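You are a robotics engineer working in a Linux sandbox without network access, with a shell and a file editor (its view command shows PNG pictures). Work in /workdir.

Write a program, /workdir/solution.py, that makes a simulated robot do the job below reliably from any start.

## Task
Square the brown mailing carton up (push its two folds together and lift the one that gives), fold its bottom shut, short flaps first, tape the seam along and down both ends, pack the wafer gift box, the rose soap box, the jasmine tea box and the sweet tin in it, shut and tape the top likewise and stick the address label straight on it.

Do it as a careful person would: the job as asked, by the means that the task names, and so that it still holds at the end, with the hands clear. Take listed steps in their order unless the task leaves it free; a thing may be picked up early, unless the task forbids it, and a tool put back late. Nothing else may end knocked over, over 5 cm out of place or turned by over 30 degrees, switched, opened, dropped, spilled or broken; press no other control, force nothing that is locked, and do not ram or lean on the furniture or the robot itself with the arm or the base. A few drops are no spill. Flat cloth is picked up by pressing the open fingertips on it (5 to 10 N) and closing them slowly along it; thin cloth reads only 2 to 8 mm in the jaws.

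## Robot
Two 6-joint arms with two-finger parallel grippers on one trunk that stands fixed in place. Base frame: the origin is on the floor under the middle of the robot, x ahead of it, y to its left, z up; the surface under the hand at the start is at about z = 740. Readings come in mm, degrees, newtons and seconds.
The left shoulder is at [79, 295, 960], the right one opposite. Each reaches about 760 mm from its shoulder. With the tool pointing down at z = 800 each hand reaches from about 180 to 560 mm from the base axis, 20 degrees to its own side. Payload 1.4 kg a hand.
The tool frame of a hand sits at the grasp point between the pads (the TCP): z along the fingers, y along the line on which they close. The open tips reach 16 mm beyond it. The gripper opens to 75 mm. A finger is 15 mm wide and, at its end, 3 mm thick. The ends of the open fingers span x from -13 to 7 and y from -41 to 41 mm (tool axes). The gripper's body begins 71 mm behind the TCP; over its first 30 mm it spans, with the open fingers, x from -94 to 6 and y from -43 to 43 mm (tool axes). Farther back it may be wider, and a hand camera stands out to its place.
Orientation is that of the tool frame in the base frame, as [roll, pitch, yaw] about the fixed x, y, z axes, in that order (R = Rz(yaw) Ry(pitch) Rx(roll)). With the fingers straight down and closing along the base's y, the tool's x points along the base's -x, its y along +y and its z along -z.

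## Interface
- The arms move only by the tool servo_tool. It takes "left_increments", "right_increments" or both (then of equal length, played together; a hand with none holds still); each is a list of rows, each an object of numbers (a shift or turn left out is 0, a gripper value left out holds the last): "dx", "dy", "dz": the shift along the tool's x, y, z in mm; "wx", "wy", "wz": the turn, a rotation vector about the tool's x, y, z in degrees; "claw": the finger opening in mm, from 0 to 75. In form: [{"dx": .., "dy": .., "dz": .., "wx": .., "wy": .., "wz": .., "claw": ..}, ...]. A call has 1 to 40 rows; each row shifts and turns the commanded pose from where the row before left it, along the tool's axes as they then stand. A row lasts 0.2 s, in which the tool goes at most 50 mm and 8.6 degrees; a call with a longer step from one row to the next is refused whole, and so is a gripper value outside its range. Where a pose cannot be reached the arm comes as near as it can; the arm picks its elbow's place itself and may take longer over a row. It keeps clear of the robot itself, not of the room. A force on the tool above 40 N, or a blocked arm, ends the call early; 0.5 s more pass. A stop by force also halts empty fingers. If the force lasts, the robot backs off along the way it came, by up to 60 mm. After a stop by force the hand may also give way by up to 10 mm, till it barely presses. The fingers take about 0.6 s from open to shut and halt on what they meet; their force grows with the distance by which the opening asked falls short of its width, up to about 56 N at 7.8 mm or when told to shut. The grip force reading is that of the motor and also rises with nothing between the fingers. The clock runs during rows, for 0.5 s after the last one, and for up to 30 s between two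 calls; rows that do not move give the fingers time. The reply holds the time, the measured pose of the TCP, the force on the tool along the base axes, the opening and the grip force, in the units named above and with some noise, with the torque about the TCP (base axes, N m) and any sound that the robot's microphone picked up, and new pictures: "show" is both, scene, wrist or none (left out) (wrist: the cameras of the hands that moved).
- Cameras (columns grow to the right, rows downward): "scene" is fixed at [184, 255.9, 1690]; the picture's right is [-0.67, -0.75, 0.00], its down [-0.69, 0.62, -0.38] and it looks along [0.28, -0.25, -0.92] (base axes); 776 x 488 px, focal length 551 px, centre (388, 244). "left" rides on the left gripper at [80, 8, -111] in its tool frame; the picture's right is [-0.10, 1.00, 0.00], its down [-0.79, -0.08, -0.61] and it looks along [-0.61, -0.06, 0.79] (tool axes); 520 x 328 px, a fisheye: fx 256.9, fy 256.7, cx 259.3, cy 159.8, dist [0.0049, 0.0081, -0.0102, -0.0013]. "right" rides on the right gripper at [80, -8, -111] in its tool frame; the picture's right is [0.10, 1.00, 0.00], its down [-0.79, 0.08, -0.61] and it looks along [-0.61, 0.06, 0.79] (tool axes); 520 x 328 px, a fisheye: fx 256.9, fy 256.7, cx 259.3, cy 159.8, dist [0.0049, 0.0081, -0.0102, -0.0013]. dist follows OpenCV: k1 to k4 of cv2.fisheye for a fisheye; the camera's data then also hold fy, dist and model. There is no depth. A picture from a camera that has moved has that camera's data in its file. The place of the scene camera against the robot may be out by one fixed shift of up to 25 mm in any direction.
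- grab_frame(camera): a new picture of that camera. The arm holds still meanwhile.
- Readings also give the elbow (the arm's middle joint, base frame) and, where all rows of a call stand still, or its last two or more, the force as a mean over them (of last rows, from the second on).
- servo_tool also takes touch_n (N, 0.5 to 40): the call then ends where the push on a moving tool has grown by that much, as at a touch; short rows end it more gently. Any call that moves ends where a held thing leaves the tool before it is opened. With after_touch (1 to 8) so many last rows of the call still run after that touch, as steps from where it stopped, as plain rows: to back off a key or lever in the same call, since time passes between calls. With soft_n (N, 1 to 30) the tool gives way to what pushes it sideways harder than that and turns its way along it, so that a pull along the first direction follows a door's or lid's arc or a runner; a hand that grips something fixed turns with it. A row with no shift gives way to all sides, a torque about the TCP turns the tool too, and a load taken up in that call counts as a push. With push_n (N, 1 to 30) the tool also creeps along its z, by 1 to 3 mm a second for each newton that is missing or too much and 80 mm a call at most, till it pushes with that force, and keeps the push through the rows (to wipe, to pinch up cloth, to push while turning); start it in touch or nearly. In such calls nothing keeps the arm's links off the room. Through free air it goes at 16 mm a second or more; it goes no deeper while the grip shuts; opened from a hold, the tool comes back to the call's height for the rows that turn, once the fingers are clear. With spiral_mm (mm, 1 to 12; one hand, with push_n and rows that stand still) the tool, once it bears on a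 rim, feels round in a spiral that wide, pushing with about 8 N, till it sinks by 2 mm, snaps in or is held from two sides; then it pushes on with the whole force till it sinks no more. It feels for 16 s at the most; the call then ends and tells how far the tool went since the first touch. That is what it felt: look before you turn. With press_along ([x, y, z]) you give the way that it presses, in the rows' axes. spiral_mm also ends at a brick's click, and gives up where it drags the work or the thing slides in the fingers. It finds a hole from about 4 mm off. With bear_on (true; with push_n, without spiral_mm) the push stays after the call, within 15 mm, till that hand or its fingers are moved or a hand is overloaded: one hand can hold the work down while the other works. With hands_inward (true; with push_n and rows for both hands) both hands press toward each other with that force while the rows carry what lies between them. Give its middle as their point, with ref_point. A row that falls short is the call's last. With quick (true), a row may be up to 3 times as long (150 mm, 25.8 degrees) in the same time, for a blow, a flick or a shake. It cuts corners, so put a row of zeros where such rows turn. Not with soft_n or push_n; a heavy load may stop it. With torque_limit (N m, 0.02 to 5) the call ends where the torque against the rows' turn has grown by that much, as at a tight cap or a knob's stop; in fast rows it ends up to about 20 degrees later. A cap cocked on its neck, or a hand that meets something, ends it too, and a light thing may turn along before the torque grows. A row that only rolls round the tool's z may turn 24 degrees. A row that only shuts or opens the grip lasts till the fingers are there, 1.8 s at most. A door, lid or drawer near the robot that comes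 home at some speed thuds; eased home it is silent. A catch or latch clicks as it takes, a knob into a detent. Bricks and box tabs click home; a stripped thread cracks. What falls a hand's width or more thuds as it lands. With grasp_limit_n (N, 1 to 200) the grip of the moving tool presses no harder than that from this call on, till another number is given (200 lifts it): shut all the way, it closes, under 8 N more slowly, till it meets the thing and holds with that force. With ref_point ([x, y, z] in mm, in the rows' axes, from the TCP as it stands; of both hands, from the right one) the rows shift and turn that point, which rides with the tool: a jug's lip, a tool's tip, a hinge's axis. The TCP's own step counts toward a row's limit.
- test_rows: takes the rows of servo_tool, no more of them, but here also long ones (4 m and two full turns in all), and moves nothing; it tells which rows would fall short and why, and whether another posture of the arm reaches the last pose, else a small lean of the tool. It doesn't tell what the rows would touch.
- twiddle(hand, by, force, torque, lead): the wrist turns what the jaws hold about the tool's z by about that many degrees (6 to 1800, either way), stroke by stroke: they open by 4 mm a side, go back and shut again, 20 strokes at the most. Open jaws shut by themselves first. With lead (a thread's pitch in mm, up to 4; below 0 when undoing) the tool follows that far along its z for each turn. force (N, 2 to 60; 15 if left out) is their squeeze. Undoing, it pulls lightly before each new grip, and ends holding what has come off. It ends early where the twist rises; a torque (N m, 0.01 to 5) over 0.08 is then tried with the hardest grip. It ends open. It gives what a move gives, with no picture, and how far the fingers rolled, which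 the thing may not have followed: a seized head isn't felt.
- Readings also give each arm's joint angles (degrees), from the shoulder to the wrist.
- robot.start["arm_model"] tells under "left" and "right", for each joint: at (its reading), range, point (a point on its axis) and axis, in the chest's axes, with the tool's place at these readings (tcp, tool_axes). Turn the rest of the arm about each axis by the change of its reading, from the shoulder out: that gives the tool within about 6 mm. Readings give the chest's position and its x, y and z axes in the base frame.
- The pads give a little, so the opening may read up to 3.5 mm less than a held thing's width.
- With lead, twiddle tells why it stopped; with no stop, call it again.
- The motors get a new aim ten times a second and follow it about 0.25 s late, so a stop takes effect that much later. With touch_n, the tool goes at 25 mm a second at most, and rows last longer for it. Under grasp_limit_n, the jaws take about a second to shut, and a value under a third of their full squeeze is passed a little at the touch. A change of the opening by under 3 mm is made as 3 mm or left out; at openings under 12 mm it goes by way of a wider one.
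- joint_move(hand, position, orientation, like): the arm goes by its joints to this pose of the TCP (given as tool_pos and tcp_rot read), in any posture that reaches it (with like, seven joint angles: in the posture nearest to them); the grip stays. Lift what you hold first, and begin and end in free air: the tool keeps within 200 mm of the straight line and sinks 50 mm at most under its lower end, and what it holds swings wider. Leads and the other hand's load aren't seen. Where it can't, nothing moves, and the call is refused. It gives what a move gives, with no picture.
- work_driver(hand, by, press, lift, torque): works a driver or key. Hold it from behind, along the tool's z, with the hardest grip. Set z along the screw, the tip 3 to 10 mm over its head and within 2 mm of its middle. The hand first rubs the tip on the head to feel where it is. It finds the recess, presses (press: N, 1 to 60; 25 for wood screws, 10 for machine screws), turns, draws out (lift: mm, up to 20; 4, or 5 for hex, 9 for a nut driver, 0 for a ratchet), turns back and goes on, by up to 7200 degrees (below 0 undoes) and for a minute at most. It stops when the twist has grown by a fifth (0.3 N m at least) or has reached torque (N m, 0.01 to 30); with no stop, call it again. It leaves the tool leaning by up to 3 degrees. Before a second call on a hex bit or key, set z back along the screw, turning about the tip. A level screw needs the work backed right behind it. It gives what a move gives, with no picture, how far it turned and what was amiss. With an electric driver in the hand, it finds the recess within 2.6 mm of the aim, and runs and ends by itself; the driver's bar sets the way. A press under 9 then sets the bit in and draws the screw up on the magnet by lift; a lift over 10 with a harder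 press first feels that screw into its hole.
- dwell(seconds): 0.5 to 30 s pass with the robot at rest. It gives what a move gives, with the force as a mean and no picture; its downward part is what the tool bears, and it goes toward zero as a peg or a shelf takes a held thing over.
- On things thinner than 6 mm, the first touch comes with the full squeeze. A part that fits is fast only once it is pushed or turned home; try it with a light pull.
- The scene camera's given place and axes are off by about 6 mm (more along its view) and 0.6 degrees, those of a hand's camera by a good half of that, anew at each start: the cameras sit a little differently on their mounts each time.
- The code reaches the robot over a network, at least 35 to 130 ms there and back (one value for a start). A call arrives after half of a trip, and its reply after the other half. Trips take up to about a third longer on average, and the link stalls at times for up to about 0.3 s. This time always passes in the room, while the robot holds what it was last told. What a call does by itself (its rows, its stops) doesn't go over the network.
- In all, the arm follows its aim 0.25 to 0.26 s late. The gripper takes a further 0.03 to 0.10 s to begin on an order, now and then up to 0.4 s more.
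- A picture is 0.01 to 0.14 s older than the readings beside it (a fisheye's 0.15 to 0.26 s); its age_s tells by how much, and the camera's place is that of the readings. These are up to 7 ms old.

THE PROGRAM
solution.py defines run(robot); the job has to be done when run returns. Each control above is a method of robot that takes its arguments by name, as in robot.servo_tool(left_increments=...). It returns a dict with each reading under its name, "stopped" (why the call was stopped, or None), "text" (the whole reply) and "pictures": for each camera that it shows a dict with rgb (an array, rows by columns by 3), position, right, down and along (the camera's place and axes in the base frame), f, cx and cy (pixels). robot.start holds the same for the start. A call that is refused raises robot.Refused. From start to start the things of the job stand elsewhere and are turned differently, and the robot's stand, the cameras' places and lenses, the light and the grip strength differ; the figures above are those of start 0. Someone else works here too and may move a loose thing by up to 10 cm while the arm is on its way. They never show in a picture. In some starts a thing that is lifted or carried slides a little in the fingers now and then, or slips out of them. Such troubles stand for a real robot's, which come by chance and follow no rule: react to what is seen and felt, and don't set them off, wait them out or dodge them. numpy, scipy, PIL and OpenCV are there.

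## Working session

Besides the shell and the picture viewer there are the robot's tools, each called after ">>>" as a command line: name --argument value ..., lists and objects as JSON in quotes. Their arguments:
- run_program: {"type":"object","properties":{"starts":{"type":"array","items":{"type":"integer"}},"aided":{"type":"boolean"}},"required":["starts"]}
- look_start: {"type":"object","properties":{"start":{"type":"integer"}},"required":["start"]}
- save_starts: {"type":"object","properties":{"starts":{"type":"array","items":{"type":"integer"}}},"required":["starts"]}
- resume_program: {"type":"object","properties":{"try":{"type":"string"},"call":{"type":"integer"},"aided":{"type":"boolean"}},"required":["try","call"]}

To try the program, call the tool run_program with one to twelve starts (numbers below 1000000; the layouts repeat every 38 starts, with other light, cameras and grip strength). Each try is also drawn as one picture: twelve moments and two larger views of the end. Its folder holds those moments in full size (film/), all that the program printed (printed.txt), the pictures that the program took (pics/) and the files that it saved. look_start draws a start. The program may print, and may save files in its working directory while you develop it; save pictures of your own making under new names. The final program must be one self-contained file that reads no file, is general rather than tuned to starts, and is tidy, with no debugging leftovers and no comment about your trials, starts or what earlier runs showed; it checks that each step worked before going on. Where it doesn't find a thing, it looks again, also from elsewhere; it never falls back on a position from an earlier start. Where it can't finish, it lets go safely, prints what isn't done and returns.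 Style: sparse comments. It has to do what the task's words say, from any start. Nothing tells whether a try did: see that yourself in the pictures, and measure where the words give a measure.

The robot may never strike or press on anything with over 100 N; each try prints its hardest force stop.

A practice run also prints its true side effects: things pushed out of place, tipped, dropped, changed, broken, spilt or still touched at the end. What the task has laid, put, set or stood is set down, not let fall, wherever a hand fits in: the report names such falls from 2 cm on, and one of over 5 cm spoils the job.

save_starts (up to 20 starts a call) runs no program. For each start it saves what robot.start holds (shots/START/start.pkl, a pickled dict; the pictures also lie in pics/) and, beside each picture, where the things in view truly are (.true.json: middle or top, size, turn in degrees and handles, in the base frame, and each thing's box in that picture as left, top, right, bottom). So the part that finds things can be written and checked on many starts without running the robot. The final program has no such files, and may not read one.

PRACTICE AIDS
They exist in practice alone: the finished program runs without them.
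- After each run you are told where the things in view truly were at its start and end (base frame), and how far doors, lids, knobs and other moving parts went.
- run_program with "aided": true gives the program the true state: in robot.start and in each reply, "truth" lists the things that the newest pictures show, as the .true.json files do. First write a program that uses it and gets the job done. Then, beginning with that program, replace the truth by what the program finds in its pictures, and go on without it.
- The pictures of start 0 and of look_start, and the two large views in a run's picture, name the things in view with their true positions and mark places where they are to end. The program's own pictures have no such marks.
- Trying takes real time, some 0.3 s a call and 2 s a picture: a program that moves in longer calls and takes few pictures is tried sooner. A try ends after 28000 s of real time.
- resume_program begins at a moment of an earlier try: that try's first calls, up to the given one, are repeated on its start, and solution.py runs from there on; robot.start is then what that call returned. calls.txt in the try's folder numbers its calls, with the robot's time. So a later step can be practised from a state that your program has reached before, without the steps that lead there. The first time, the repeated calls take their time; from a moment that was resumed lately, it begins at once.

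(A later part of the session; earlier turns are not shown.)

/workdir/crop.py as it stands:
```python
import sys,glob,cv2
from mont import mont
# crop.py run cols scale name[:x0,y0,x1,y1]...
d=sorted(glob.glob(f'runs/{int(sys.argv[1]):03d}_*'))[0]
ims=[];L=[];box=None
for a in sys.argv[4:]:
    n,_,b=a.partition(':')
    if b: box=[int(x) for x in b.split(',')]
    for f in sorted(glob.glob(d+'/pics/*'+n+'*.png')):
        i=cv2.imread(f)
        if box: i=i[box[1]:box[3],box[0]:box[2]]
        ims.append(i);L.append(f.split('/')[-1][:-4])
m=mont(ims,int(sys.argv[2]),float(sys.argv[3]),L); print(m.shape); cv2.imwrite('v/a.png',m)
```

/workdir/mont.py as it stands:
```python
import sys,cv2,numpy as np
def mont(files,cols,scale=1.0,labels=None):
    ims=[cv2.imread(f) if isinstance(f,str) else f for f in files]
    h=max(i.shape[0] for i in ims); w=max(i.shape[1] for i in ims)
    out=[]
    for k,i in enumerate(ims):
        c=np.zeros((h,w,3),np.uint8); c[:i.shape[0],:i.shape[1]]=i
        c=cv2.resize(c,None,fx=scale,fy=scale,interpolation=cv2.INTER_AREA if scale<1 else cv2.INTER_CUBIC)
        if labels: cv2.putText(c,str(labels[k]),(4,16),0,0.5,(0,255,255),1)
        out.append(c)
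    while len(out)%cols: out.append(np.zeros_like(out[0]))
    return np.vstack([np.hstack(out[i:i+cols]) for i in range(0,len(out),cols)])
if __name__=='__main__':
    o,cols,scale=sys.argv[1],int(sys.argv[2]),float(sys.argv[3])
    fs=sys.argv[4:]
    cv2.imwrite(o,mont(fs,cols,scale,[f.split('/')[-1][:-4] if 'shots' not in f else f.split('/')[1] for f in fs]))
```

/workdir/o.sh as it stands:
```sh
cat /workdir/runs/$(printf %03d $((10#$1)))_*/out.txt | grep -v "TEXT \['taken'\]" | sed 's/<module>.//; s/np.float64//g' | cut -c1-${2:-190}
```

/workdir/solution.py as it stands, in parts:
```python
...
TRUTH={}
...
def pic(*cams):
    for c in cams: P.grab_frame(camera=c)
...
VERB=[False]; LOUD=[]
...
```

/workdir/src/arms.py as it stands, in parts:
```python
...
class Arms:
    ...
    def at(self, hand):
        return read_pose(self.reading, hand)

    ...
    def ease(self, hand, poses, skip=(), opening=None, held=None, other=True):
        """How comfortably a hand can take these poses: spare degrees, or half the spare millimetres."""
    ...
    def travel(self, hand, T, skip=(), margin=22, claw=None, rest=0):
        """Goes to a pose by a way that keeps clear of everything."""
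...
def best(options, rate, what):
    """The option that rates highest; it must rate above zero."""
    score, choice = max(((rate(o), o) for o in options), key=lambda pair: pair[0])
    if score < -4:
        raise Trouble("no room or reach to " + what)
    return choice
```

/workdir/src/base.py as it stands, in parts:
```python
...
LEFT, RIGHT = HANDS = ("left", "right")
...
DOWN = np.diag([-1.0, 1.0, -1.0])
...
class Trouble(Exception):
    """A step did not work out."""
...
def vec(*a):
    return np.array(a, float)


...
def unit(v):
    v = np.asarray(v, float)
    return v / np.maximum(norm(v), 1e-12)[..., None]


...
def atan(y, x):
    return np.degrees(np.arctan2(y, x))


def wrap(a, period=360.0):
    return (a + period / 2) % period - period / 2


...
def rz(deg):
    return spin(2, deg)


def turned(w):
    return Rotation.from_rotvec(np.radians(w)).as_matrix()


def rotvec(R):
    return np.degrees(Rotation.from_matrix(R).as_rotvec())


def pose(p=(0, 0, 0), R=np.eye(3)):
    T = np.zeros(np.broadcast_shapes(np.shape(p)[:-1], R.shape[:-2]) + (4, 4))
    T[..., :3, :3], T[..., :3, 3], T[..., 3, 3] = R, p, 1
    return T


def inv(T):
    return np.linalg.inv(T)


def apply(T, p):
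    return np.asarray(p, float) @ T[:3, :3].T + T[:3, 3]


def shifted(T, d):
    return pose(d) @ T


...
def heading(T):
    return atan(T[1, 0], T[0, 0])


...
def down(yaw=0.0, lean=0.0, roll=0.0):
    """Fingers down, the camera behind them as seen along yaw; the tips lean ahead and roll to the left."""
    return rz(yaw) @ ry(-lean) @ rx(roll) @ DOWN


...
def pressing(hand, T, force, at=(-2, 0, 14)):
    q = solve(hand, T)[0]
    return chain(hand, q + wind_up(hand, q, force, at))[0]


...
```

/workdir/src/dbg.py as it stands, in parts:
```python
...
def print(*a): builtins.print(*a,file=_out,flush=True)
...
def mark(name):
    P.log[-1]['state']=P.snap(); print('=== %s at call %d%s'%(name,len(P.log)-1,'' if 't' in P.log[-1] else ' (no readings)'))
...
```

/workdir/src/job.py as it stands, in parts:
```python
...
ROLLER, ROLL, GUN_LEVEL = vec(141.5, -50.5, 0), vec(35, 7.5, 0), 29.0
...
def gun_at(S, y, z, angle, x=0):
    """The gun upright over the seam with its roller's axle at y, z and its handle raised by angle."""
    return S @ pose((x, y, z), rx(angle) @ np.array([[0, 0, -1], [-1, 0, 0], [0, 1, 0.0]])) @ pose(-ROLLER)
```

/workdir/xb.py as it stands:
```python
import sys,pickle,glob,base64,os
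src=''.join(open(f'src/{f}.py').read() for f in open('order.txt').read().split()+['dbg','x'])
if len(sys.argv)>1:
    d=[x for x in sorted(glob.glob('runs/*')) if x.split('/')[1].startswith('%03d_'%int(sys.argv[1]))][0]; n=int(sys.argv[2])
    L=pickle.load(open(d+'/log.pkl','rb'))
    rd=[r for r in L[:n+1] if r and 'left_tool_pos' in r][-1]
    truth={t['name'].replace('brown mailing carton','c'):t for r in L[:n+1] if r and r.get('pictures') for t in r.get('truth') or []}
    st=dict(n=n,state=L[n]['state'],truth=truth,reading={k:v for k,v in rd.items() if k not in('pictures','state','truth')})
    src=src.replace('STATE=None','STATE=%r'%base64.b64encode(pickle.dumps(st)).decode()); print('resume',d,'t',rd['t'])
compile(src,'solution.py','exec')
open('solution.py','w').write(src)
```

View /workdir/v/a.png

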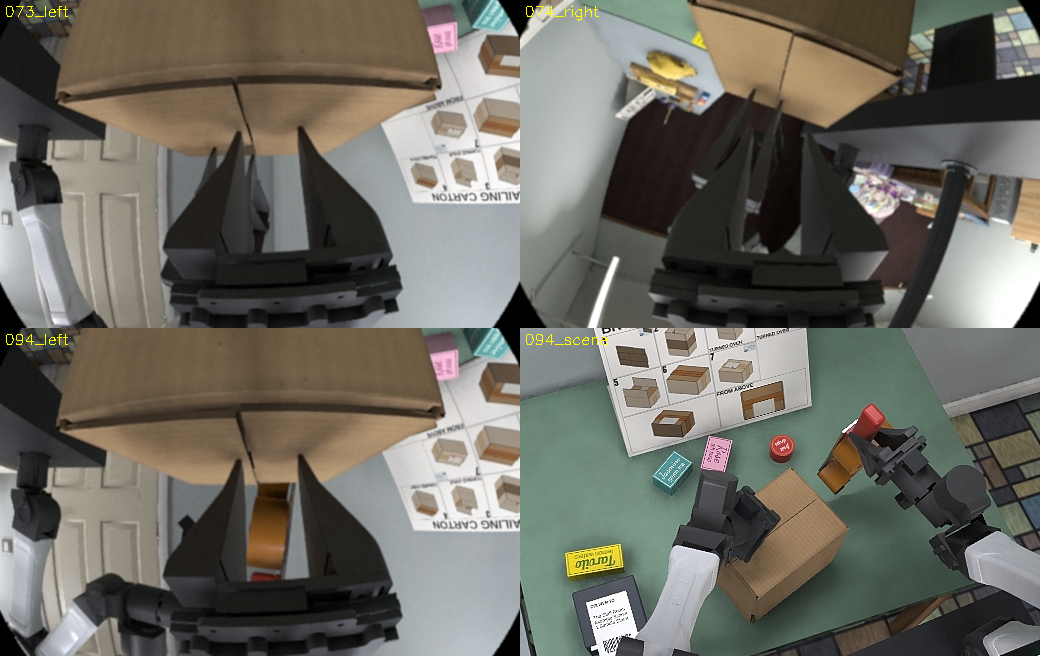

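```bash
cd /workdir
cat >> src/truth.py <<'E'


def true_gun(guess):
    t = TRUTH['red tape gun']
    def res(w):
        R = turned(w) @ guess[:3, :3]
        h = np.hypot(R[0, 0], R[1, 0])
        return [*(R @ vec(-93, -17.3, 0) + t['centre'] - t['handles'][0]), 1.5 * h * wrap(heading(R) - t['yaw']),
                1.5 * (np.degrees(np.arccos(np.clip(R[2, 2], -1, 1))) - t.get('tilt', 0)), *(0.15 * w)]
    w = least_squares(res, np.zeros(3) + 0.1).x
    return pose(t['centre'], turned(w) @ guess[:3, :3])
E
cat > src/x.py <<'E'
def main(j):
    arms=j.arms; S=j.carton
    nominal=pose((-52,-17.3,0),rz(180)@DOWN)
    def gun(): return true_gun(arms.at(RIGHT)@inv(nominal))
    grip=inv(gun())@arms.at(RIGHT); print('grip',grip[:3,3],rotvec(grip[:3,:3]@nominal[:3,:3].T))
    def go(*steps,**k):
        path=[pressing(RIGHT,gun_at(S,y,z,a)@grip,S[:3,:3]@vec(0,fy,fz),apply(inv(grip),ROLLER)) for y,z,a,fy,fz in steps]
        arms.go(RIGHT,path,**dict(dict(speed=40,turn=15,rest=2,show='scene'),**k))
        G=inv(S)@gun(); print('   roller',apply(G,ROLLER),'read',apply(inv(S)@arms.at(RIGHT)@inv(grip),ROLLER),'a %.0f'%atan(-G[2,0],-G[1,0]),'axis',G[:3,2]*57.3,[n for n in TRUTH if 'tape' in n])
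    go((-126,128,84,0,0))
    go((-121,128,84,7,0),rest=5)
    go((-121,150,82,7,1))
    go((-121,178,80,7,1))
    go((-118,189,75,5,-3),(-109,193,70,2,-7))
    go((-80,193,66,2,-8))
    pic('left')
E
python3 xb.py 38 70 && python3 dry.py 35
```

```text
resume runs/038_start35 t 147.8
grip [-56.8 -17.5  -2.2] [ 1.   0.5 -0.3]
   roller [  23.7 -163.1  131.7] read [   6.3 -122.2  133.1] a 82 axis [-56.9  -1.5  -7. ] ['red tape gun']
   roller [  22.6 -163.   131.6] read [ -1.3 -40.7 141.5] a 82 axis [-56.8  -2.6  -6.8] ['red tape gun']
   roller [  22.6 -163.   131.6] read [ 12.1 -40.7 176.2] a 82 axis [-56.8  -2.6  -6.8] ['red tape gun']
   roller [  22.7 -163.   131.6] read [ 17.2 -40.9 205.4] a 82 axis [-56.8  -2.6  -6.8] ['red tape gun']
   roller [  22.8 -163.3  131.6] read [-42.6 -83.9 134.2] a 82 axis [-56.8  -2.4  -6.8] ['red tape gun']
   roller [  22.8 -163.4  131.6] read [-43.3 -55.4 132.4] a 82 axis [-56.8  -2.4  -6.8] ['red tape gun']
=== end at call 77

['#76 <module>/dry r t 161.6 [ 408  -88 1065] e [ 6  1 -1] F [ 0.9 -0.1 -3.9] op 21.8']
```

>>> resume_program --try "038_start35" --call 70 --aided true

```text
start 35: the program ran to its end; ended at 162 s after 7 calls; force stops 0; side effects: parcel back bottom is still touched; parcel front bottom is still touched; pc gun is still touched; picture: runs/039_start35/film.png
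truly, at the start (base frame, mm): wafer gift box middle [528.0, 251.0, 757.0], turned 78.0 degrees; brown mailing carton inside top [383.0, 0.0, 818.0], turned -94.0 degrees; rose soap box middle [658.0, -63.0, 755.0], turned 145.0 degrees; jasmine tea box middle [656.0, 37.0, 759.0], turned -59.0 degrees; sweet tin middle [623.0, -199.0, 757.0], turned 97.0 degrees; address label middle [377.0, 256.0, 815.0], turned -94.0 degrees; brown mailing carton back bottom flap middle [328.0, -146.0, 751.0], turned to 0.0 degrees (shut 90.0, open 0.0); brown mailing carton back wall middle [416.0, -153.0, 751.0], turned to 178.0 degrees (shut 90.0, open 0.0); brown mailing carton front bottom flap middle [339.0, 3.0, 742.0], turned to 0.0 degrees (shut 90.0, open 0.0); brown mailing carton left bottom flap middle [345.0, 33.0, 748.0], turned to 0.0 degrees (shut 90.0, open 0.0); brown mailing carton left wall middle [430.0, 27.0, 748.0], turned to 2.0 degrees (shut 90.0, open 0.0); label feeder middle [403.0, 254.0, 777.0], turned -94.0 degrees; brown mailing carton back top flap middle [505.0, -160.0, 751.0], turned to 0.0 degrees (shut 90.0, open 0.0); brown mailing carton front top flap middle [516.0, -10.0, 742.0], turned to 0.0 degrees (shut 90.0, open 0.0); brown mailing carton left top flap middle [515.0, 20.0, 748.0], turned to 0.0 degrees (shut 90.0, open 0.0); red tape gun middle [411.0, -414.0, 769.0], turned 6.0 degrees
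truly, at the end (base frame, mm): brown mailing carton middle [322.0, -71.0, 866.0], turned -74.0 degrees; wafer gift box middle [528.0, 251.0, 757.0], turned 78.0 degrees; brown mailing carton inside top [396.0, -50.0, 911.0], turned -74.0 degrees; rose soap box middle [658.0, -63.0, 755.0], turned 145.0 degrees; jasmine tea box middle [656.0, 37.0, 759.0], turned -59.0 degrees; sweet tin middle [623.0, -199.0, 757.0], turned 97.0 degrees; address label middle [377.0, 256.0, 815.0], turned -94.0 degrees; brown mailing carton back bottom flap middle [434.0, -41.0, 917.0], turned to 90.3 degrees (shut 90.0, open 0.0); brown mailing carton left bottom flap middle [378.0, 15.0, 913.0], turned to 90.2 degrees (shut 90.0, open 0.0); brown mailing carton front bottom flap middle [359.0, -61.0, 918.0], turned to 89.2 degrees (shut 90.0, open 0.0); red tape gun middle [411.0, -153.0, 1032.0], turned -92.0 degrees; brown mailing carton back wall middle [470.0, -30.0, 866.0], turned to 90.3 degrees (shut 90.0, open 0.0); brown mailing carton left wall middle [368.0, 52.0, 866.0], turned to 89.7 degrees (shut 90.0, open 0.0); brown mailing carton right wall middle [425.0, -154.0, 866.0], turned to 89.7 degrees (shut 90.0, open 0.0); brown mailing carton left top flap middle [368.0, 52.0, 782.0], turned to 1.2 degrees (shut 90.0, open 0.0); brown mailing carton front top flap middle [323.0, -71.0, 778.0], turned to 1.5 degrees (shut 90.0, open 0.0)
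truly, parts that move: brown mailing carton back bottom flap turns from 90 (shut) to 0 (open) degrees: 0 at the start, 0 to 90.3 on the way, 90.3 at the end; brown mailing carton back wall turns from 90 (shut) to 0 (open) degrees: 178 at the start, 89.8 to 178 on the way, 90.3 at the end; brown mailing carton front bottom flap turns from 90 (shut) to 0 (open) degrees: 0 at the start, 0 to 90.3 on the way, 89.2 at the end; brown mailing carton left bottom flap turns from 90 (shut) to 0 (open) degrees: 0 at the start, 0 to 90.3 on the way, 90.2 at the end; brown mailing carton left wall turns from 90 (shut) to 0 (open) degrees: 2 at the start, 2 to 90.2 on the way, 89.7 at the end; brown mailing carton back top flap turns from 90 (shut) to 0 (open) degrees: 0 at the start, 0 to 0.5 on the way, 0.5 at the end; brown mailing carton front top flap turns from 90 (shut) to 0 (open) degrees: 0 at the start, -3.3 to 4.1 on the way, 1.5 at the end; brown mailing carton left top flap turns from 90 (shut) to 0 (open) degrees: 0 at the start, 0 to 1.2 on the way, 1.2 at the end
```

```bash
cd /workdir && ./o.sh 39 190 | grep -v gap; python3 crop.py 39 3 1.2 scene:370,90,640,360
```

```text
    T bbf=90 bw=89 fbf=88 lbf=90 ltf=1 lw=90 rbf=90 rw=90 c [328 -91 866] -74.0 90; c inside [402 -69 911] -74.0 ; red tape [ 462 -252 1018] -33.0 97;
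grip [-56.7 -17.9  -2. ] [ 1.   0.5 -0.3]
#71 _run_code/r t 149.7 [ 443 -200 1068] e [ 1  1 -1] F [-0.  -0.9 -6. ] op 21.8
    T bbf=90 bw=89 fbf=88 lbf=90 ltf=1 lw=90 rbf=90 rw=90 c [328 -91 866] -74.0 90; c inside [402 -69 911] -74.0 ; red tape [ 448 -223 1013] -69.0 91;
   roller [   3.9 -127.7  126.5] read [   1.7 -126.4  127.3] a 83 axis [-57.3   0.8  -0.9] ['red tape gun']
#72 _run_code/r t 152.5 [ 438 -182 1070] e [ 10 -24   1] F [ 0.2 -4.2 -4.1] op 21.8
  TEXT ['heard: rip']
    T bbf=90 bw=89 fbf=88 lbf=90 ltf=1 lw=90 rbf=90 rw=90 c [323 -72 866] -74.0 90; c inside [397 -51 911] -74.0 ; red tape [ 444 -206 1014] -64.0 91;
   roller [   3.8 -102.4  129.5] read [  0.5 -94.5 130.4] a 86 axis [-57.3  -0.5  -0.8] ['red tape gun']
#73 _run_code/r t 154.6 [ 437 -177 1098] e [ 10 -26  -5] F [ 1.2 -4.6 -6. ] op 21.8
  TEXT ['heard: rip']
    T bbf=90 bw=89 fbf=88 lbf=90 ltf=1 lw=90 rbf=90 rw=90 c [323 -72 866] -74.0 90; c inside [397 -51 911] -74.0 ; red tape [ 445 -201 1042] -50.0 92;
   roller [   8.9 -102.1  156.4] read [  7.3 -94.4 158. ] a 85 axis [-57.2  -1.4  -2.1] ['red tape gun']
#74 _run_code/r t 156.5 [ 427 -147 1133] e [ 2 -3  0] F [-0.4  0.1 -5.7] op 21.8
  TEXT ['heard: rip']
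    T bbf=90 bw=90 fbf=89 lbf=90 ltf=1 lw=89 rbf=90 rw=89 c [322 -71 866] -74.0 90; c inside [396 -50 911] -74.0 ; red tape [ 436 -164 1077] -9.0 94;
   roller [ 11.  -55.6 193.9] read [  8.3 -51.7 194.8] a 88 axis [-56.8  -6.5  -4. ] ['red tape gun']
#75 _run_code/r t 159.7 [ 418 -131 1088] e [ 5 -1 20] F [-0.4 -1.3 -0.4] op 21.8
  TEXT ['heard: rip']
    T bbf=90 bw=90 fbf=89 lbf=90 ltf=1 lw=89 rbf=90 rw=89 c [322 -71 866] -74.0 90; c inside [396 -50 911] -74.0 ; red tape [ 422 -167 1041] -92.0 83;
   roller [ -26.6 -101.2  151.9] read [-30.4 -97.3 152.1] a 70 axis [-56.9  -1.1   7. ] ['red tape gun']
#76 _run_code/r t 162.0 [ 409 -109 1072] e [  7 -20   6] F [ 0.9 -4.4 -3.2] op 21.8
  TEXT ['heard: snap']
    T bbf=90 bw=90 fbf=89 lbf=90 ltf=1 lw=89 rbf=90 rw=89 c [322 -71 866] -74.0 90; c inside [396 -50 911] -74.0 ; red tape [ 411 -153 1032] -92.0 81;
   roller [ -39.2 -107.4  145.7] read [-41.4 -99.  143.7] a 61 axis [-56.5   3.6   8.9] ['red tape gun']
    T bbf=90 bw=90 fbf=89 lbf=90 ltf=1 lw=89 rbf=90 rw=89 c [322 -71 866] -74.0 90; c inside [396 -50 911] -74.0 ; red tape [ 411 -153 1032] -92.0 81;
=== end at call 77 (no readings)
(972, 972, 3)
```

View /workdir/v/a.png

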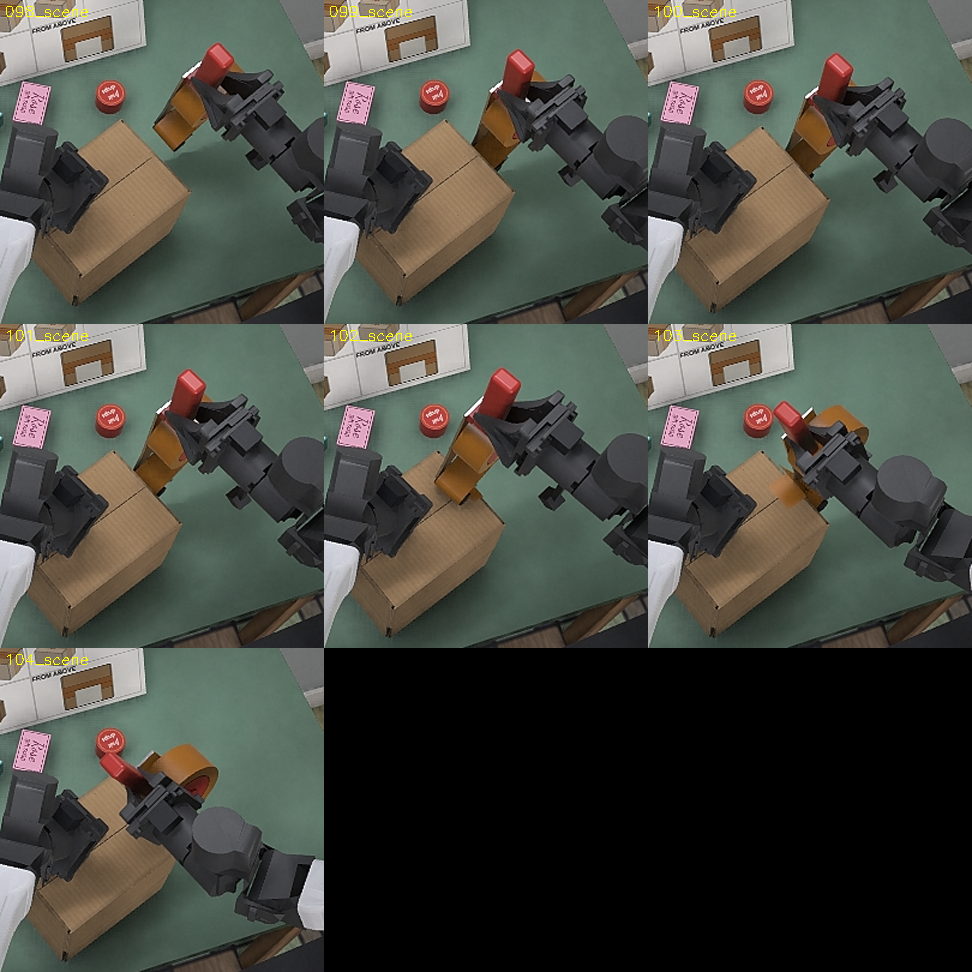

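```bash
cd /workdir
cat > src/x.py <<'E'
def main(j):
    arms=j.arms; S=j.carton
    nominal=pose((-52,-17.3,0),rz(180)@DOWN)
    def gun(): return true_gun(arms.at(RIGHT)@inv(nominal))
    j.g=inv(gun())@arms.at(RIGHT); j.dx=-2
    def go(*steps,**k):
        grip=j.g
        path=[pressing(RIGHT,gun_at(S,y,z,a,j.dx)@grip,S[:3,:3]@vec(0,fy,fz),apply(inv(grip),ROLLER)) for y,z,a,fy,fz in steps]
        VERB[0]=True; arms.ease(RIGHT,path,('carton',)); VERB[0]=False
        arms.go(RIGHT,path,**dict(dict(speed=40,turn=15,rest=1,show='scene'),**k))
        G=inv(S)@gun(); print('   roller',apply(G,ROLLER),'read',apply(inv(S)@arms.at(RIGHT)@inv(grip),ROLLER),'a %.0f'%atan(-G[2,0],-G[1,0]),'axis',G[:3,2]*57.3)
    go((-126,128,84,0,0))
    go((-121,128,84,3.5,0),rest=3)
    go((-121,162,82,3.5,1),(-121,181,80,1.5,1))
    go((-112,193,78,0.5,1),(-102,194,76,0.5,0))
    go((-100,193,74,1,-6),(-68,193,66,1.5,-9))
    mark('on top')
    L=arms.at(LEFT)
    arms.go(LEFT,[L,shifted(L,S[:3,:3]@vec(0,70,40))],speed=100,show='both')
    arms.travel(LEFT,pose((330,470,1000),down(20,20)))
    go((0,193,45,1.5,-8))
    go((80,193,30,1.5,-7),(104,193,28,1.5,-4))
    mark('at end')
    go((112,192,27,1,-2),(120,185,26,0,-1.5),(121,175,25,-0.8,-1))
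    go((121,128,25,-0.8,-1))
E
python3 xb.py 38 70 && python3 dry.py 35 | grep -v roller
```

```text
resume runs/038_start35 t 147.8
      ease right 26: spare 26 at 0 [ 15 -22 148 -36  89  -5]; robot 74 at [ 0 45]; other 132
      ease right 26: spare 26 at 0 [ 17 -22 148 -36  87   0]; robot 74 at [ 0 45]; other 109
      ease right 33: spare 33 at 0 [ 19 -25 141 -28  89  -2]; robot 72 at [ 1 45]; other 94
      ease right 36: spare 39 at 0 [ 25 -26 134 -21  99 -11]; robot 72 at [ 0 45]; other 92
      ease right 4: spare 37 at 0 [ 32 -22 136 -13 105 -13]; robot 74 at [ 0 45]; other 17
=== on top at call 75
      ease right 29: spare 37 at 0 [ 67   8 121 -37 139 -37]; robot 57 at [ 0 40]; other 218
      ease right 17: spare 26 at 1 [ 78  38  90 -41 150 -58]; robot 33 at [ 1 46]; other 69
=== at end at call 79
      ease right 15: spare 23 at 2 [ 79  44  85 -41 154 -66]; robot 31 at [ 2 46]; other 47
      ease right 15: spare 23 at 0 [ 79  49  87 -48 154 -66]; robot 31 at [ 0 46]; other 51
=== end at call 81

['#81 <module>/dry r t 179.2 [310 204 976] e [-14   1  -1] F [ 0.9 -0.1 -3.9] op 21.8']
```

>>> resume_program --try "038_start35" --call 70 --aided true

```text
start 35: the program ran to its end; ended at 180 s after 11 calls; force stops 0; side effects: pc gun is still touched; picture: runs/040_start35/film.png
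truly, at the start (base frame, mm): wafer gift box middle [528.0, 251.0, 757.0], turned 78.0 degrees; brown mailing carton inside top [383.0, 0.0, 818.0], turned -94.0 degrees; rose soap box middle [658.0, -63.0, 755.0], turned 145.0 degrees; jasmine tea box middle [656.0, 37.0, 759.0], turned -59.0 degrees; sweet tin middle [623.0, -199.0, 757.0], turned 97.0 degrees; address label middle [377.0, 256.0, 815.0], turned -94.0 degrees; brown mailing carton back bottom flap middle [328.0, -146.0, 751.0], turned to 0.0 degrees (shut 90.0, open 0.0); brown mailing carton back wall middle [416.0, -153.0, 751.0], turned to 178.0 degrees (shut 90.0, open 0.0); brown mailing carton front bottom flap middle [339.0, 3.0, 742.0], turned to 0.0 degrees (shut 90.0, open 0.0); brown mailing carton left bottom flap middle [345.0, 33.0, 748.0], turned to 0.0 degrees (shut 90.0, open 0.0); brown mailing carton left wall middle [430.0, 27.0, 748.0], turned to 2.0 degrees (shut 90.0, open 0.0); label feeder middle [403.0, 254.0, 777.0], turned -94.0 degrees; brown mailing carton back top flap middle [505.0, -160.0, 751.0], turned to 0.0 degrees (shut 90.0, open 0.0); brown mailing carton front top flap middle [516.0, -10.0, 742.0], turned to 0.0 degrees (shut 90.0, open 0.0); brown mailing carton left top flap middle [515.0, 20.0, 748.0], turned to 0.0 degrees (shut 90.0, open 0.0); red tape gun middle [411.0, -414.0, 769.0], turned 6.0 degrees
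truly, at the end (base frame, mm): brown mailing carton middle [329.0, -94.0, 866.0], turned -74.0 degrees; wafer gift box middle [528.0, 251.0, 757.0], turned 78.0 degrees; brown mailing carton inside top [403.0, -72.0, 911.0], turned -74.0 degrees; rose soap box middle [658.0, -63.0, 755.0], turned 145.0 degrees; jasmine tea box middle [656.0, 37.0, 759.0], turned -59.0 degrees; sweet tin middle [623.0, -199.0, 757.0], turned 97.0 degrees; address label middle [377.0, 256.0, 815.0], turned -94.0 degrees; red tape gun middle [342.0, 150.0, 970.0], turned -73.0 degrees; brown mailing carton left wall middle [373.0, 31.0, 866.0], turned to 90.2 degrees (shut 90.0, open 0.0); label feeder middle [403.0, 254.0, 777.0], turned -94.0 degrees; brown mailing carton left bottom flap middle [384.0, -6.0, 913.0], turned to 90.3 degrees (shut 90.0, open 0.0); brown mailing carton left top flap middle [373.0, 30.0, 782.0], turned to 1.2 degrees (shut 90.0, open 0.0); brown mailing carton back bottom flap middle [440.0, -60.0, 917.0], turned to 90.3 degrees (shut 90.0, open 0.0); brown mailing carton front bottom flap middle [366.0, -83.0, 917.0], turned to 90.3 degrees (shut 90.0, open 0.0); brown mailing carton back wall middle [476.0, -50.0, 866.0], turned to 89.8 degrees (shut 90.0, open 0.0); brown mailing carton back top flap middle [476.0, -50.0, 778.0], turned to 0.7 degrees (shut 90.0, open 0.0)
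truly, parts that move: brown mailing carton back bottom flap turns from 90 (shut) to 0 (open) degrees: 0 at the start, 0 to 90.3 on the way, 90.3 at the end; brown mailing carton back wall turns from 90 (shut) to 0 (open) degrees: 178 at the start, 89.8 to 178 on the way, 89.8 at the end; brown mailing carton front bottom flap turns from 90 (shut) to 0 (open) degrees: 0 at the start, 0 to 90.3 on the way, 90.3 at the end; brown mailing carton left bottom flap turns from 90 (shut) to 0 (open) degrees: 0 at the start, 0 to 90.3 on the way, 90.3 at the end; brown mailing carton left wall turns from 90 (shut) to 0 (open) degrees: 2 at the start, 2 to 90.2 on the way, 90.2 at the end; brown mailing carton back top flap turns from 90 (shut) to 0 (open) degrees: 0 at the start, 0 to 0.7 on the way, 0.7 at the end; brown mailing carton front top flap turns from 90 (shut) to 0 (open) degrees: 0 at the start, 0 to 0 on the way, 0 at the end; brown mailing carton left top flap turns from 90 (shut) to 0 (open) degrees: 0 at the start, 0 to 1.2 on the way, 1.2 at the end
```

```bash
cd /workdir && ./o.sh 40 190 | grep -v "ease"; python3 crop.py 40 3 1.1 scene:280,90,600,400
```

```text
    T bbf=90 bw=89 fbf=88 lbf=90 ltf=1 lw=90 rbf=90 rw=90 c [328 -91 866] -74.0 90; c inside [402 -69 911] -74.0 ; red tape [ 462 -252 1018] -33.0 97;
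#71 _run_code/r t 149.4 [ 441 -200 1068] e [1 1 0] F [ 1.3 -0.3 -5.1] op 21.8
    T bbf=90 bw=89 fbf=88 lbf=90 ltf=1 lw=90 rbf=90 rw=90 c [328 -91 866] -74.0 90; c inside [402 -69 911] -74.0 ; red tape [ 447 -224 1014] -67.0 91;
   roller [   3.3 -130.2  127.1] read [   0.6 -126.6  127.7] a 82 axis [-57.3   1.4  -1. ]
#72 _run_code/r t 151.5 [ 439 -193 1070] e [  6 -16   1] F [ 0.9 -4.  -4.1] op 21.8
    T bbf=90 bw=89 fbf=88 lbf=90 ltf=1 lw=90 rbf=90 rw=90 c [328 -91 866] -74.0 90; c inside [402 -69 911] -74.0 ; red tape [ 445 -218 1015] -67.0 91;
   roller [   2.2 -120.6  128.9] read [  -0.1 -114.4  129.5] a 84 axis [-57.3   0.3  -0.9]
#73 _run_code/r t 154.2 [ 435 -174 1135] e [2 0 2] F [ 0.5  0.  -5.2] op 21.8
    T bbf=90 bw=89 fbf=88 lbf=90 ltf=1 lw=90 rbf=90 rw=90 c [328 -90 866] -74.0 90; c inside [402 -69 911] -74.0 ; red tape [ 444 -199 1081] -53.0 93;
   roller [  11.5 -109.2  193.5] read [  10.5 -106.2  194. ] a 81 axis [-57.2  -1.1  -3.1]
#74 _run_code/r t 156.2 [ 425 -148 1139] e [0 0 4] F [-1.8 -2.8 -7.1] op 21.8
    T bbf=90 bw=89 fbf=88 lbf=90 ltf=1 lw=90 rbf=90 rw=90 c [328 -90 866] -74.0 90; c inside [402 -69 911] -74.0 ; red tape [ 434 -177 1088] -67.0 92;
   roller [  5.8 -99.8 198.4] read [  1.8 -94.9 198.1] a 75 axis [-57.3   0.3  -1.9]
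#75 _run_code/r t 160.7 [ 405  -84 1122] e [ 9 -1 62] F [-0.6 -0.9  4.5] op 21.8
  TEXT ['heard: rip, rip, rip']
    T bbf=90 bw=89 fbf=90 lbf=90 ltf=1 lw=90 rbf=90 rw=90 c [328 -90 866] -74.0 90; c inside [402 -69 911] -74.0 ; red tape [ 416 -122 1080] -73.0 90;
   roller [ -1.1 -69.  190.4] read [ -5.2 -63.1 187.2] a 65 axis [-57.3  -1.3   0. ]
=== on top at call 75
#76 _run_code/l t 163.3 [378  39 980] e [ 0 -1  0] F [ 1.6 -0.4 -0.1] op 31.6
    T bbf=90 btf=0 bw=89 fbf=90 lbf=90 ltf=1 lw=90 rbf=90 c [328 -90 866] -74.0 90; c inside [402 -69 911] -74.0 ; red tape [ 416 -122 1080] -73.0 91;
#77 travel l t 166.6 [332 469 998] e [ 2 -1 -2] F [-1.6 -3.2 -2.4] op 31.6
#78 _run_code/r t 171.1 [ 368   48 1095] e [ 4 -5 31] F [-0.6 -1.   2. ] op 21.8
  TEXT ['heard: rip, rip']
    T bbf=90 bw=89 fbf=90 lbf=90 ltf=1 lw=90 rbf=90 c [328 -90 866] -74.0 90; c inside [402 -69 911] -74.0 ; red tape [ 384    0 1067] -71.0 92;
   roller [  7.5   7.5 190.9] read [ -0.1  12.1 186.2] a 45 axis [-57.3  -0.4  -2. ]
#79 _run_code/r t 175.9 [ 323  193 1047] e [-1 -1  4] F [-0.4 -3.5 -3.7] op 21.8
  TEXT ['heard: rip, rip, rip']
    T bbf=90 bw=89 fbf=90 lbf=90 ltf=1 lw=90 rbf=90 c [328 -90 866] -74.0 90; c inside [402 -69 911] -74.0 ; red tape [ 343  142 1029] -70.0 92;
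   roller [ 10.9 123.5 173.1] read [  1.5 125.2 170.9] a 31 axis [-57.2  -2.6  -2. ]
=== at end at call 79
#80 _run_code/r t 178.1 [ 324  204 1026] e [0 1 3] F [ 0.2 -5.8 -2.2] op 21.8
    T bbf=90 bw=89 fbf=90 lbf=90 ltf=1 lw=90 rbf=90 c [329 -93 866] -74.0 90; c inside [402 -71 911] -74.0 ; red tape [ 342  152 1015] -73.0 91;
   roller [  6.9 118.7 172.7] read [ -2.4 119.5 171.1] a 23 axis [-57.3  -0.4  -1. ]
#81 _run_code/r t 180.2 [324 204 982] e [0 1 6] F [-1.1 -2.9 -3.1] op 21.8
    T bbf=90 btf=0 bw=89 fbf=90 lbf=90 ltf=1 lw=90 c [329 -94 866] -74.0 90; c inside [403 -72 911] -74.0 ; red tape [342 150 970] -73.0 91;
   roller [  6.3 117.8 126.6] read [ -3.1 119.2 125.9] a 24 axis [-57.3  -0.3  -1. ]
=== end at call 81
(1364, 1056, 3)
```

View /workdir/v/a.png

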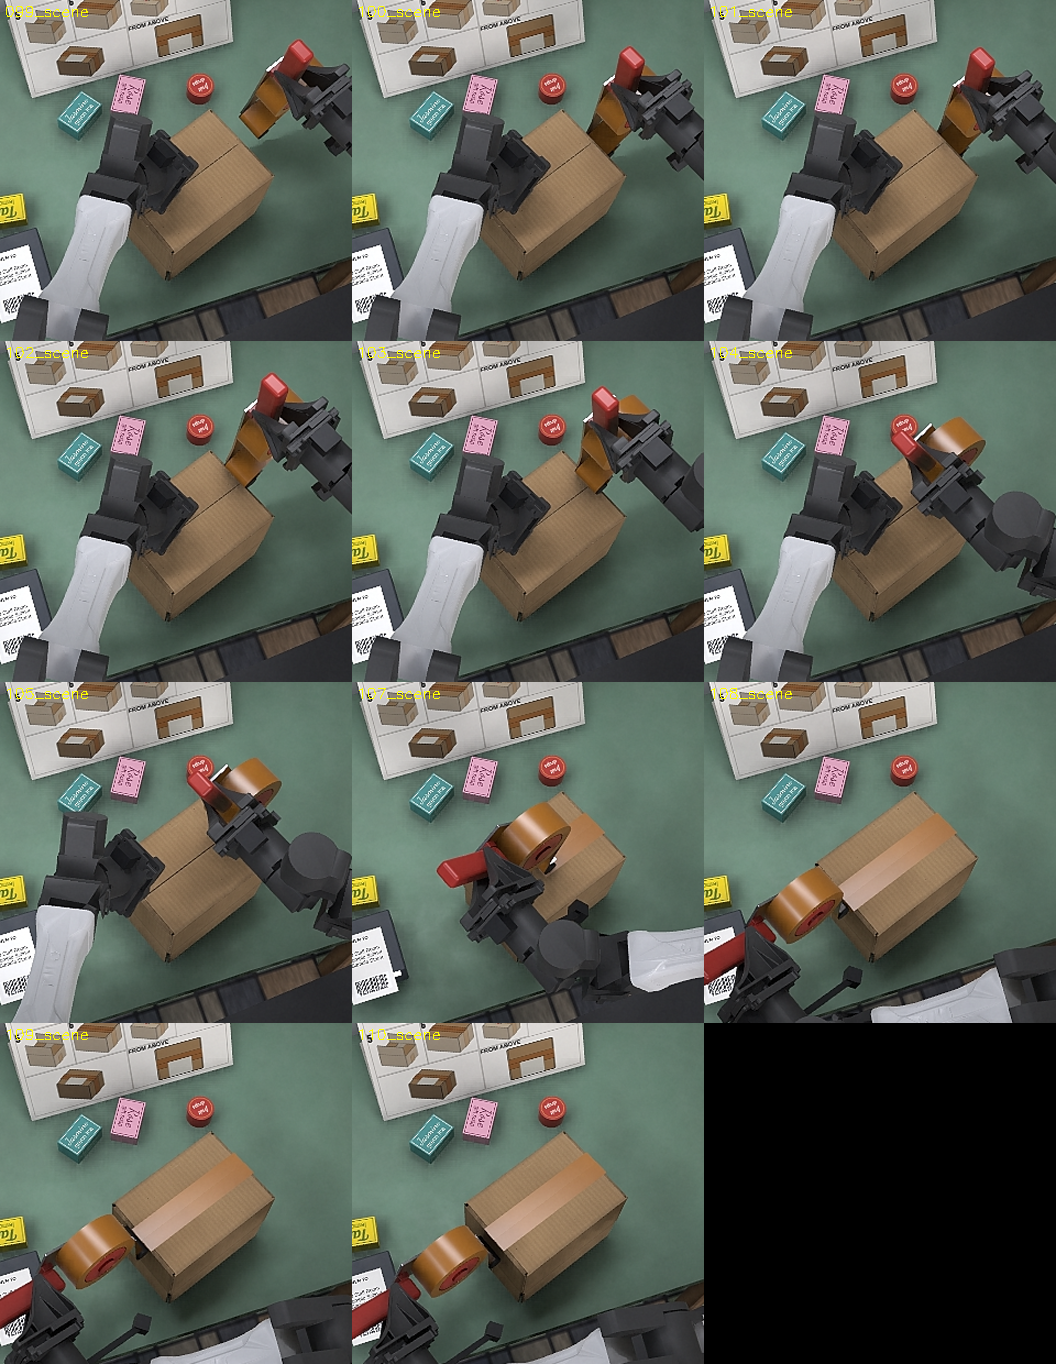

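```bash
cd /workdir
python3 - <<'E'
s=open('src/x.py').read()
i=s.index("    go((-126")
s=s[:i]+'''    CAML=pose((80,8,-111),np.column_stack([unit((-.1,1,0)),unit((-.79,-.08,-.61)),unit((-.61,-.06,.79))]))
    def look(target,R,dist):
        c=np.asarray(target)-R@CAML[:3,2]*dist
        return pose(c-R@CAML[:3,3],R)
    j.dx=6
    go((150,128,25,0,0))
    tgt=apply(S,(0,125,150))
    opt=best([(yaw,lean,d) for yaw in (-100,-115,-130) for lean in (10,20,30) for d in (230,270,310)],lambda o:min(8,arms.ease(LEFT,look(tgt,down(o[0],o[1]),o[2])))-o[0]/15-o[2]/40,'look')
    arms.travel(LEFT,look(tgt,down(*opt[:2]),opt[2]),claw=75,rest=2); pic('left')
    go((150,128,45,0,0),show='both')
    go((150,128,65,0,0),show='both')
    go((150,128,85,0,0),show='both')
    pic('left')
    go((190,150,85,0,0),show='both')
    pic('left')
'''
open('src/x.py','w').write(s)
E
python3 xb.py 40 81 && python3 dry.py 35 | grep -v roller
```

```text
resume runs/040_start35 t 180.2
      ease right 5: spare 21 at 0 [ 80  53  75 -39 155 -63]; robot 29 at [ 0 46]; other 19
   best look -14.6 (-100, 30, 310) (27, 0.0s)
      ease left -14: spare 13 at 0 [ -7  19  88  73 119  92]; robot 75 at [ 0 33]; other -17
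Traceback (most recent call last):
  File "solution.py", line 859, in run
    try: main(j)
         ~~~~^^^
  File "solution.py", line 899, in main
    opt=best([(yaw,lean,d) for yaw in (-100,-115,-130) for lean in (10,20,30) for d in (230,270,310)],lambda o:min(8,arms.ease(LEFT,look(tgt,down(o[0],o[1]),o[2])))-o[0]/15-o[2]/40,'look')
  File "solution.py", line 880, in best
    return _best([ch],rate,what)
  File "solution.py", line 480, in best
    raise Trouble("no room or reach to " + what)
Trouble: no room or reach to look

=== end at call 82

['#82 <module>/dry r t 182.0 [318 233 994] e [1 0 8] F [-1.1 -2.9 -3.1] op 21.8']
```

```bash
cd /workdir && python3 - <<'E'
s=open('src/x.py').read()
i=s.index("    j.dx=6")
s=s[:i]+'''    j.dx=6
    go((150,128,25,0,0))
    for a in (45,65,85,100):
        go((150,128,a,0,0))
        if 'snap' in arms.reading['text']: break
    else: raise Trouble("the tape is not cut")
    go((190,150,80,0,0),(170,240,70,0,0),speed=100)
    arms.travel(RIGHT,gun_at(S,-260,130,82)@j.g)
    tgt=apply(S,(0,110,150))
    opt=best([(yaw,lean,d) for yaw in (-30,-40) for lean in (40,50,60) for d in (200,230)],lambda o:min(8,arms.ease(LEFT,look(tgt,down(o[0],o[1]),o[2])))+o[1]/15-o[2]/40,'look')
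    arms.travel(LEFT,look(tgt,down(*opt[:2]),opt[2]),claw=75,rest=2); pic('left','scene')
'''
open('src/x.py','w').write(s)
E
python3 xb.py 40 81 && python3 dry.py 35 | grep -v roller
```

```text
resume runs/040_start35 t 180.2
      ease right 5: spare 21 at 0 [ 80  53  75 -39 155 -63]; robot 29 at [ 0 46]; other 19
      ease right 18: spare 25 at 0 [ 77  36  91 -37 152 -42]; robot 36 at [ 0 46]; other 77
      ease right 21: spare 30 at 0 [ 72  19 107 -36 147 -21]; robot 42 at [ 0 40]; other 152
      ease right 32: spare 38 at 0 [ 64   5 123 -37 138  -1]; robot 65 at [ 0 40]; other 238
      ease right 39: spare 39 at 0 [ 56  -2 134 -40 130  13]; robot 79 at [ 0 45]; other 300
DRY the tape is not cut
      ease right 22: spare 30 at 1 [ 72  15  86 -10 147 -16]; robot 43 at [ 1 40]; other 151
   best look 7.0 (-40, 60, 200) (12, 0.0s)
      ease left 10: spare 16 at 0 [-39  -6 158 -31  90   0]; robot 19 at [ 0 24]; other 372
=== end at call 91

['#89 dry/travel l t 202.4 [324  78 877] e [-3 -2  0] F [ 0.7 -0.5 -0.7] op 75.0']
```

>>> resume_program --try "040_start35" --call 81 --aided true

```text
start 35: the program ran to its end; ended at 192 s after 5 calls; force stops 0; side effects: pc gun is still touched; picture: runs/041_start35/film.png
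truly, at the start (base frame, mm): wafer gift box middle [528.0, 251.0, 757.0], turned 78.0 degrees; brown mailing carton inside top [383.0, 0.0, 818.0], turned -94.0 degrees; rose soap box middle [658.0, -63.0, 755.0], turned 145.0 degrees; jasmine tea box middle [656.0, 37.0, 759.0], turned -59.0 degrees; sweet tin middle [623.0, -199.0, 757.0], turned 97.0 degrees; address label middle [377.0, 256.0, 815.0], turned -94.0 degrees; brown mailing carton back bottom flap middle [328.0, -146.0, 751.0], turned to 0.0 degrees (shut 90.0, open 0.0); brown mailing carton back wall middle [416.0, -153.0, 751.0], turned to 178.0 degrees (shut 90.0, open 0.0); brown mailing carton front bottom flap middle [339.0, 3.0, 742.0], turned to 0.0 degrees (shut 90.0, open 0.0); brown mailing carton left bottom flap middle [345.0, 33.0, 748.0], turned to 0.0 degrees (shut 90.0, open 0.0); brown mailing carton left wall middle [430.0, 27.0, 748.0], turned to 2.0 degrees (shut 90.0, open 0.0); label feeder middle [403.0, 254.0, 777.0], turned -94.0 degrees; brown mailing carton back top flap middle [505.0, -160.0, 751.0], turned to 0.0 degrees (shut 90.0, open 0.0); brown mailing carton front top flap middle [516.0, -10.0, 742.0], turned to 0.0 degrees (shut 90.0, open 0.0); brown mailing carton left top flap middle [515.0, 20.0, 748.0], turned to 0.0 degrees (shut 90.0, open 0.0); red tape gun middle [411.0, -414.0, 769.0], turned 6.0 degrees
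truly, at the end (base frame, mm): brown mailing carton middle [329.0, -94.0, 866.0], turned -74.0 degrees; wafer gift box middle [528.0, 251.0, 757.0], turned 78.0 degrees; brown mailing carton inside top [403.0, -72.0, 911.0], turned -74.0 degrees; rose soap box middle [658.0, -63.0, 755.0], turned 145.0 degrees; jasmine tea box middle [656.0, 37.0, 759.0], turned -59.0 degrees; sweet tin middle [623.0, -199.0, 757.0], turned 97.0 degrees; address label middle [377.0, 256.0, 815.0], turned -94.0 degrees; red tape gun middle [386.0, 12.0, 1018.0], turned 96.0 degrees; brown mailing carton left bottom flap middle [384.0, -6.0, 913.0], turned to 90.2 degrees (shut 90.0, open 0.0); brown mailing carton back bottom flap middle [440.0, -61.0, 917.0], turned to 90.3 degrees (shut 90.0, open 0.0); brown mailing carton front bottom flap middle [366.0, -83.0, 917.0], turned to 90.3 degrees (shut 90.0, open 0.0); brown mailing carton left wall middle [373.0, 31.0, 866.0], turned to 90.2 degrees (shut 90.0, open 0.0); brown mailing carton right bottom flap middle [422.0, -138.0, 913.0], turned to 90.3 degrees (shut 90.0, open 0.0); brown mailing carton back wall middle [476.0, -50.0, 866.0], turned to 89.8 degrees (shut 90.0, open 0.0); brown mailing carton left top flap middle [373.0, 30.0, 782.0], turned to 1.2 degrees (shut 90.0, open 0.0); label feeder middle [403.0, 254.0, 777.0], turned -94.0 degrees
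truly, parts that move: brown mailing carton back bottom flap turns from 90 (shut) to 0 (open) degrees: 0 at the start, 0 to 90.3 on the way, 90.3 at the end; brown mailing carton back wall turns from 90 (shut) to 0 (open) degrees: 178 at the start, 89.8 to 178 on the way, 89.8 at the end; brown mailing carton front bottom flap turns from 90 (shut) to 0 (open) degrees: 0 at the start, 0 to 90.3 on the way, 90.3 at the end; brown mailing carton left bottom flap turns from 90 (shut) to 0 (open) degrees: 0 at the start, 0 to 90.3 on the way, 90.2 at the end; brown mailing carton left wall turns from 90 (shut) to 0 (open) degrees: 2 at the start, 2 to 90.2 on the way, 90.2 at the end; brown mailing carton back top flap turns from 90 (shut) to 0 (open) degrees: 0 at the start, 0 to 0.7 on the way, 0.7 at the end; brown mailing carton front top flap turns from 90 (shut) to 0 (open) degrees: 0 at the start, 0 to 0 on the way, 0 at the end; brown mailing carton left top flap turns from 90 (shut) to 0 (open) degrees: 0 at the start, 0 to 1.2 on the way, 1.2 at the end
```

```bash
cd /workdir && ./o.sh 41 190 | grep -v "ease"; python3 crop.py 41 3 1.3 scene:250,190,530,420 left:120,50,400,280
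```

```text
    T bbf=90 btf=0 bw=89 fbf=90 lbf=90 ltf=1 lw=90 c [329 -94 866] -74.0 90; c inside [403 -72 911] -74.0 ; red tape [342 150 970] -73.0 91;
#82 _run_code/r t 182.1 [320 232 992] e [ 2 -1  5] F [-0.8 -3.  -3.9] op 21.8
    T bbf=90 btf=0 bw=89 fbf=90 lbf=90 ltf=1 lw=90 c [329 -94 866] -74.0 90; c inside [403 -72 911] -74.0 ; red tape [337 179 978] -73.0 91;
   roller [  9.  149.2 132.3] read [  9.1 149.1 132.7] a 25 axis [-57.3   0.   -1. ]
#83 _run_code/r t 184.8 [ 332  186 1034] e [ 0  2 -1] F [-0.1  1.7 -4.5] op 21.8
    T bbf=90 bw=89 fbf=90 lbf=90 ltf=1 lw=90 rbf=90 c [329 -94 866] -74.0 90; c inside [403 -72 911] -74.0 ; red tape [ 345  140 1003] -74.0 91;
   roller [  5.2 151.2 127.6] read [  7.  151.8 127.2] a 45 axis [-57.3   0.8  -0.9]
#84 _run_code/r t 187.4 [ 351  125 1066] e [1 2 2] F [-0.2  1.5 -3.5] op 21.8
    T bbf=90 bw=89 fbf=90 lbf=90 ltf=1 lw=90 rbf=90 c [329 -94 866] -74.0 90; c inside [403 -72 911] -74.0 ; red tape [ 360   90 1019] -74.0 90;
   roller [  4.3 149.7 129.5] read [  8.5 152.7 129.6] a 65 axis [-57.3  -0.3   0. ]
#85 _run_code/r t 190.1 [ 369   59 1075] e [0 3 6] F [ 0.2  1.9 -4.2] op 21.8
    T bbf=90 bw=89 fbf=90 lbf=90 ltf=1 lw=90 rbf=90 c [329 -94 866] -74.0 90; c inside [403 -72 911] -74.0 ; red tape [ 373   40 1018] -68.0 90;
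   roller [  3.2 152.8 133.3] read [  9.8 156.4 134.7] a 86 axis [-57.3  -0.1  -0.2]
#86 _run_code/r t 192.4 [ 384   14 1079] e [ 0  7 22] F [-0.5  2.  -1.1] op 21.8
    T bbf=90 bw=89 fbf=90 lbf=90 ltf=1 lw=90 rbf=90 rw=90 c [329 -94 866] -74.0 90; c inside [403 -72 911] -74.0 ; red tape [ 386   12 1018] 96.0 93;
   roller [ 11.8 164.1 152.3] read [ 18.8 167.4 155.3] a 104 axis [-57.2  -1.4  -2.9]
Traceback (most recent call last):
  File "solution.py", line 859, in run
    try: main(j)
         ~~~~^^^
  File "solution.py", line 901, in main
    else: raise Trouble("the tape is not cut")
          ^^^^^^^^^^^^^^^^^^^^^^^^^^^^^^^^^^^^
<run_path>.Trouble: the tape is not cut

=== end at call 86
(598, 1092, 3)
```

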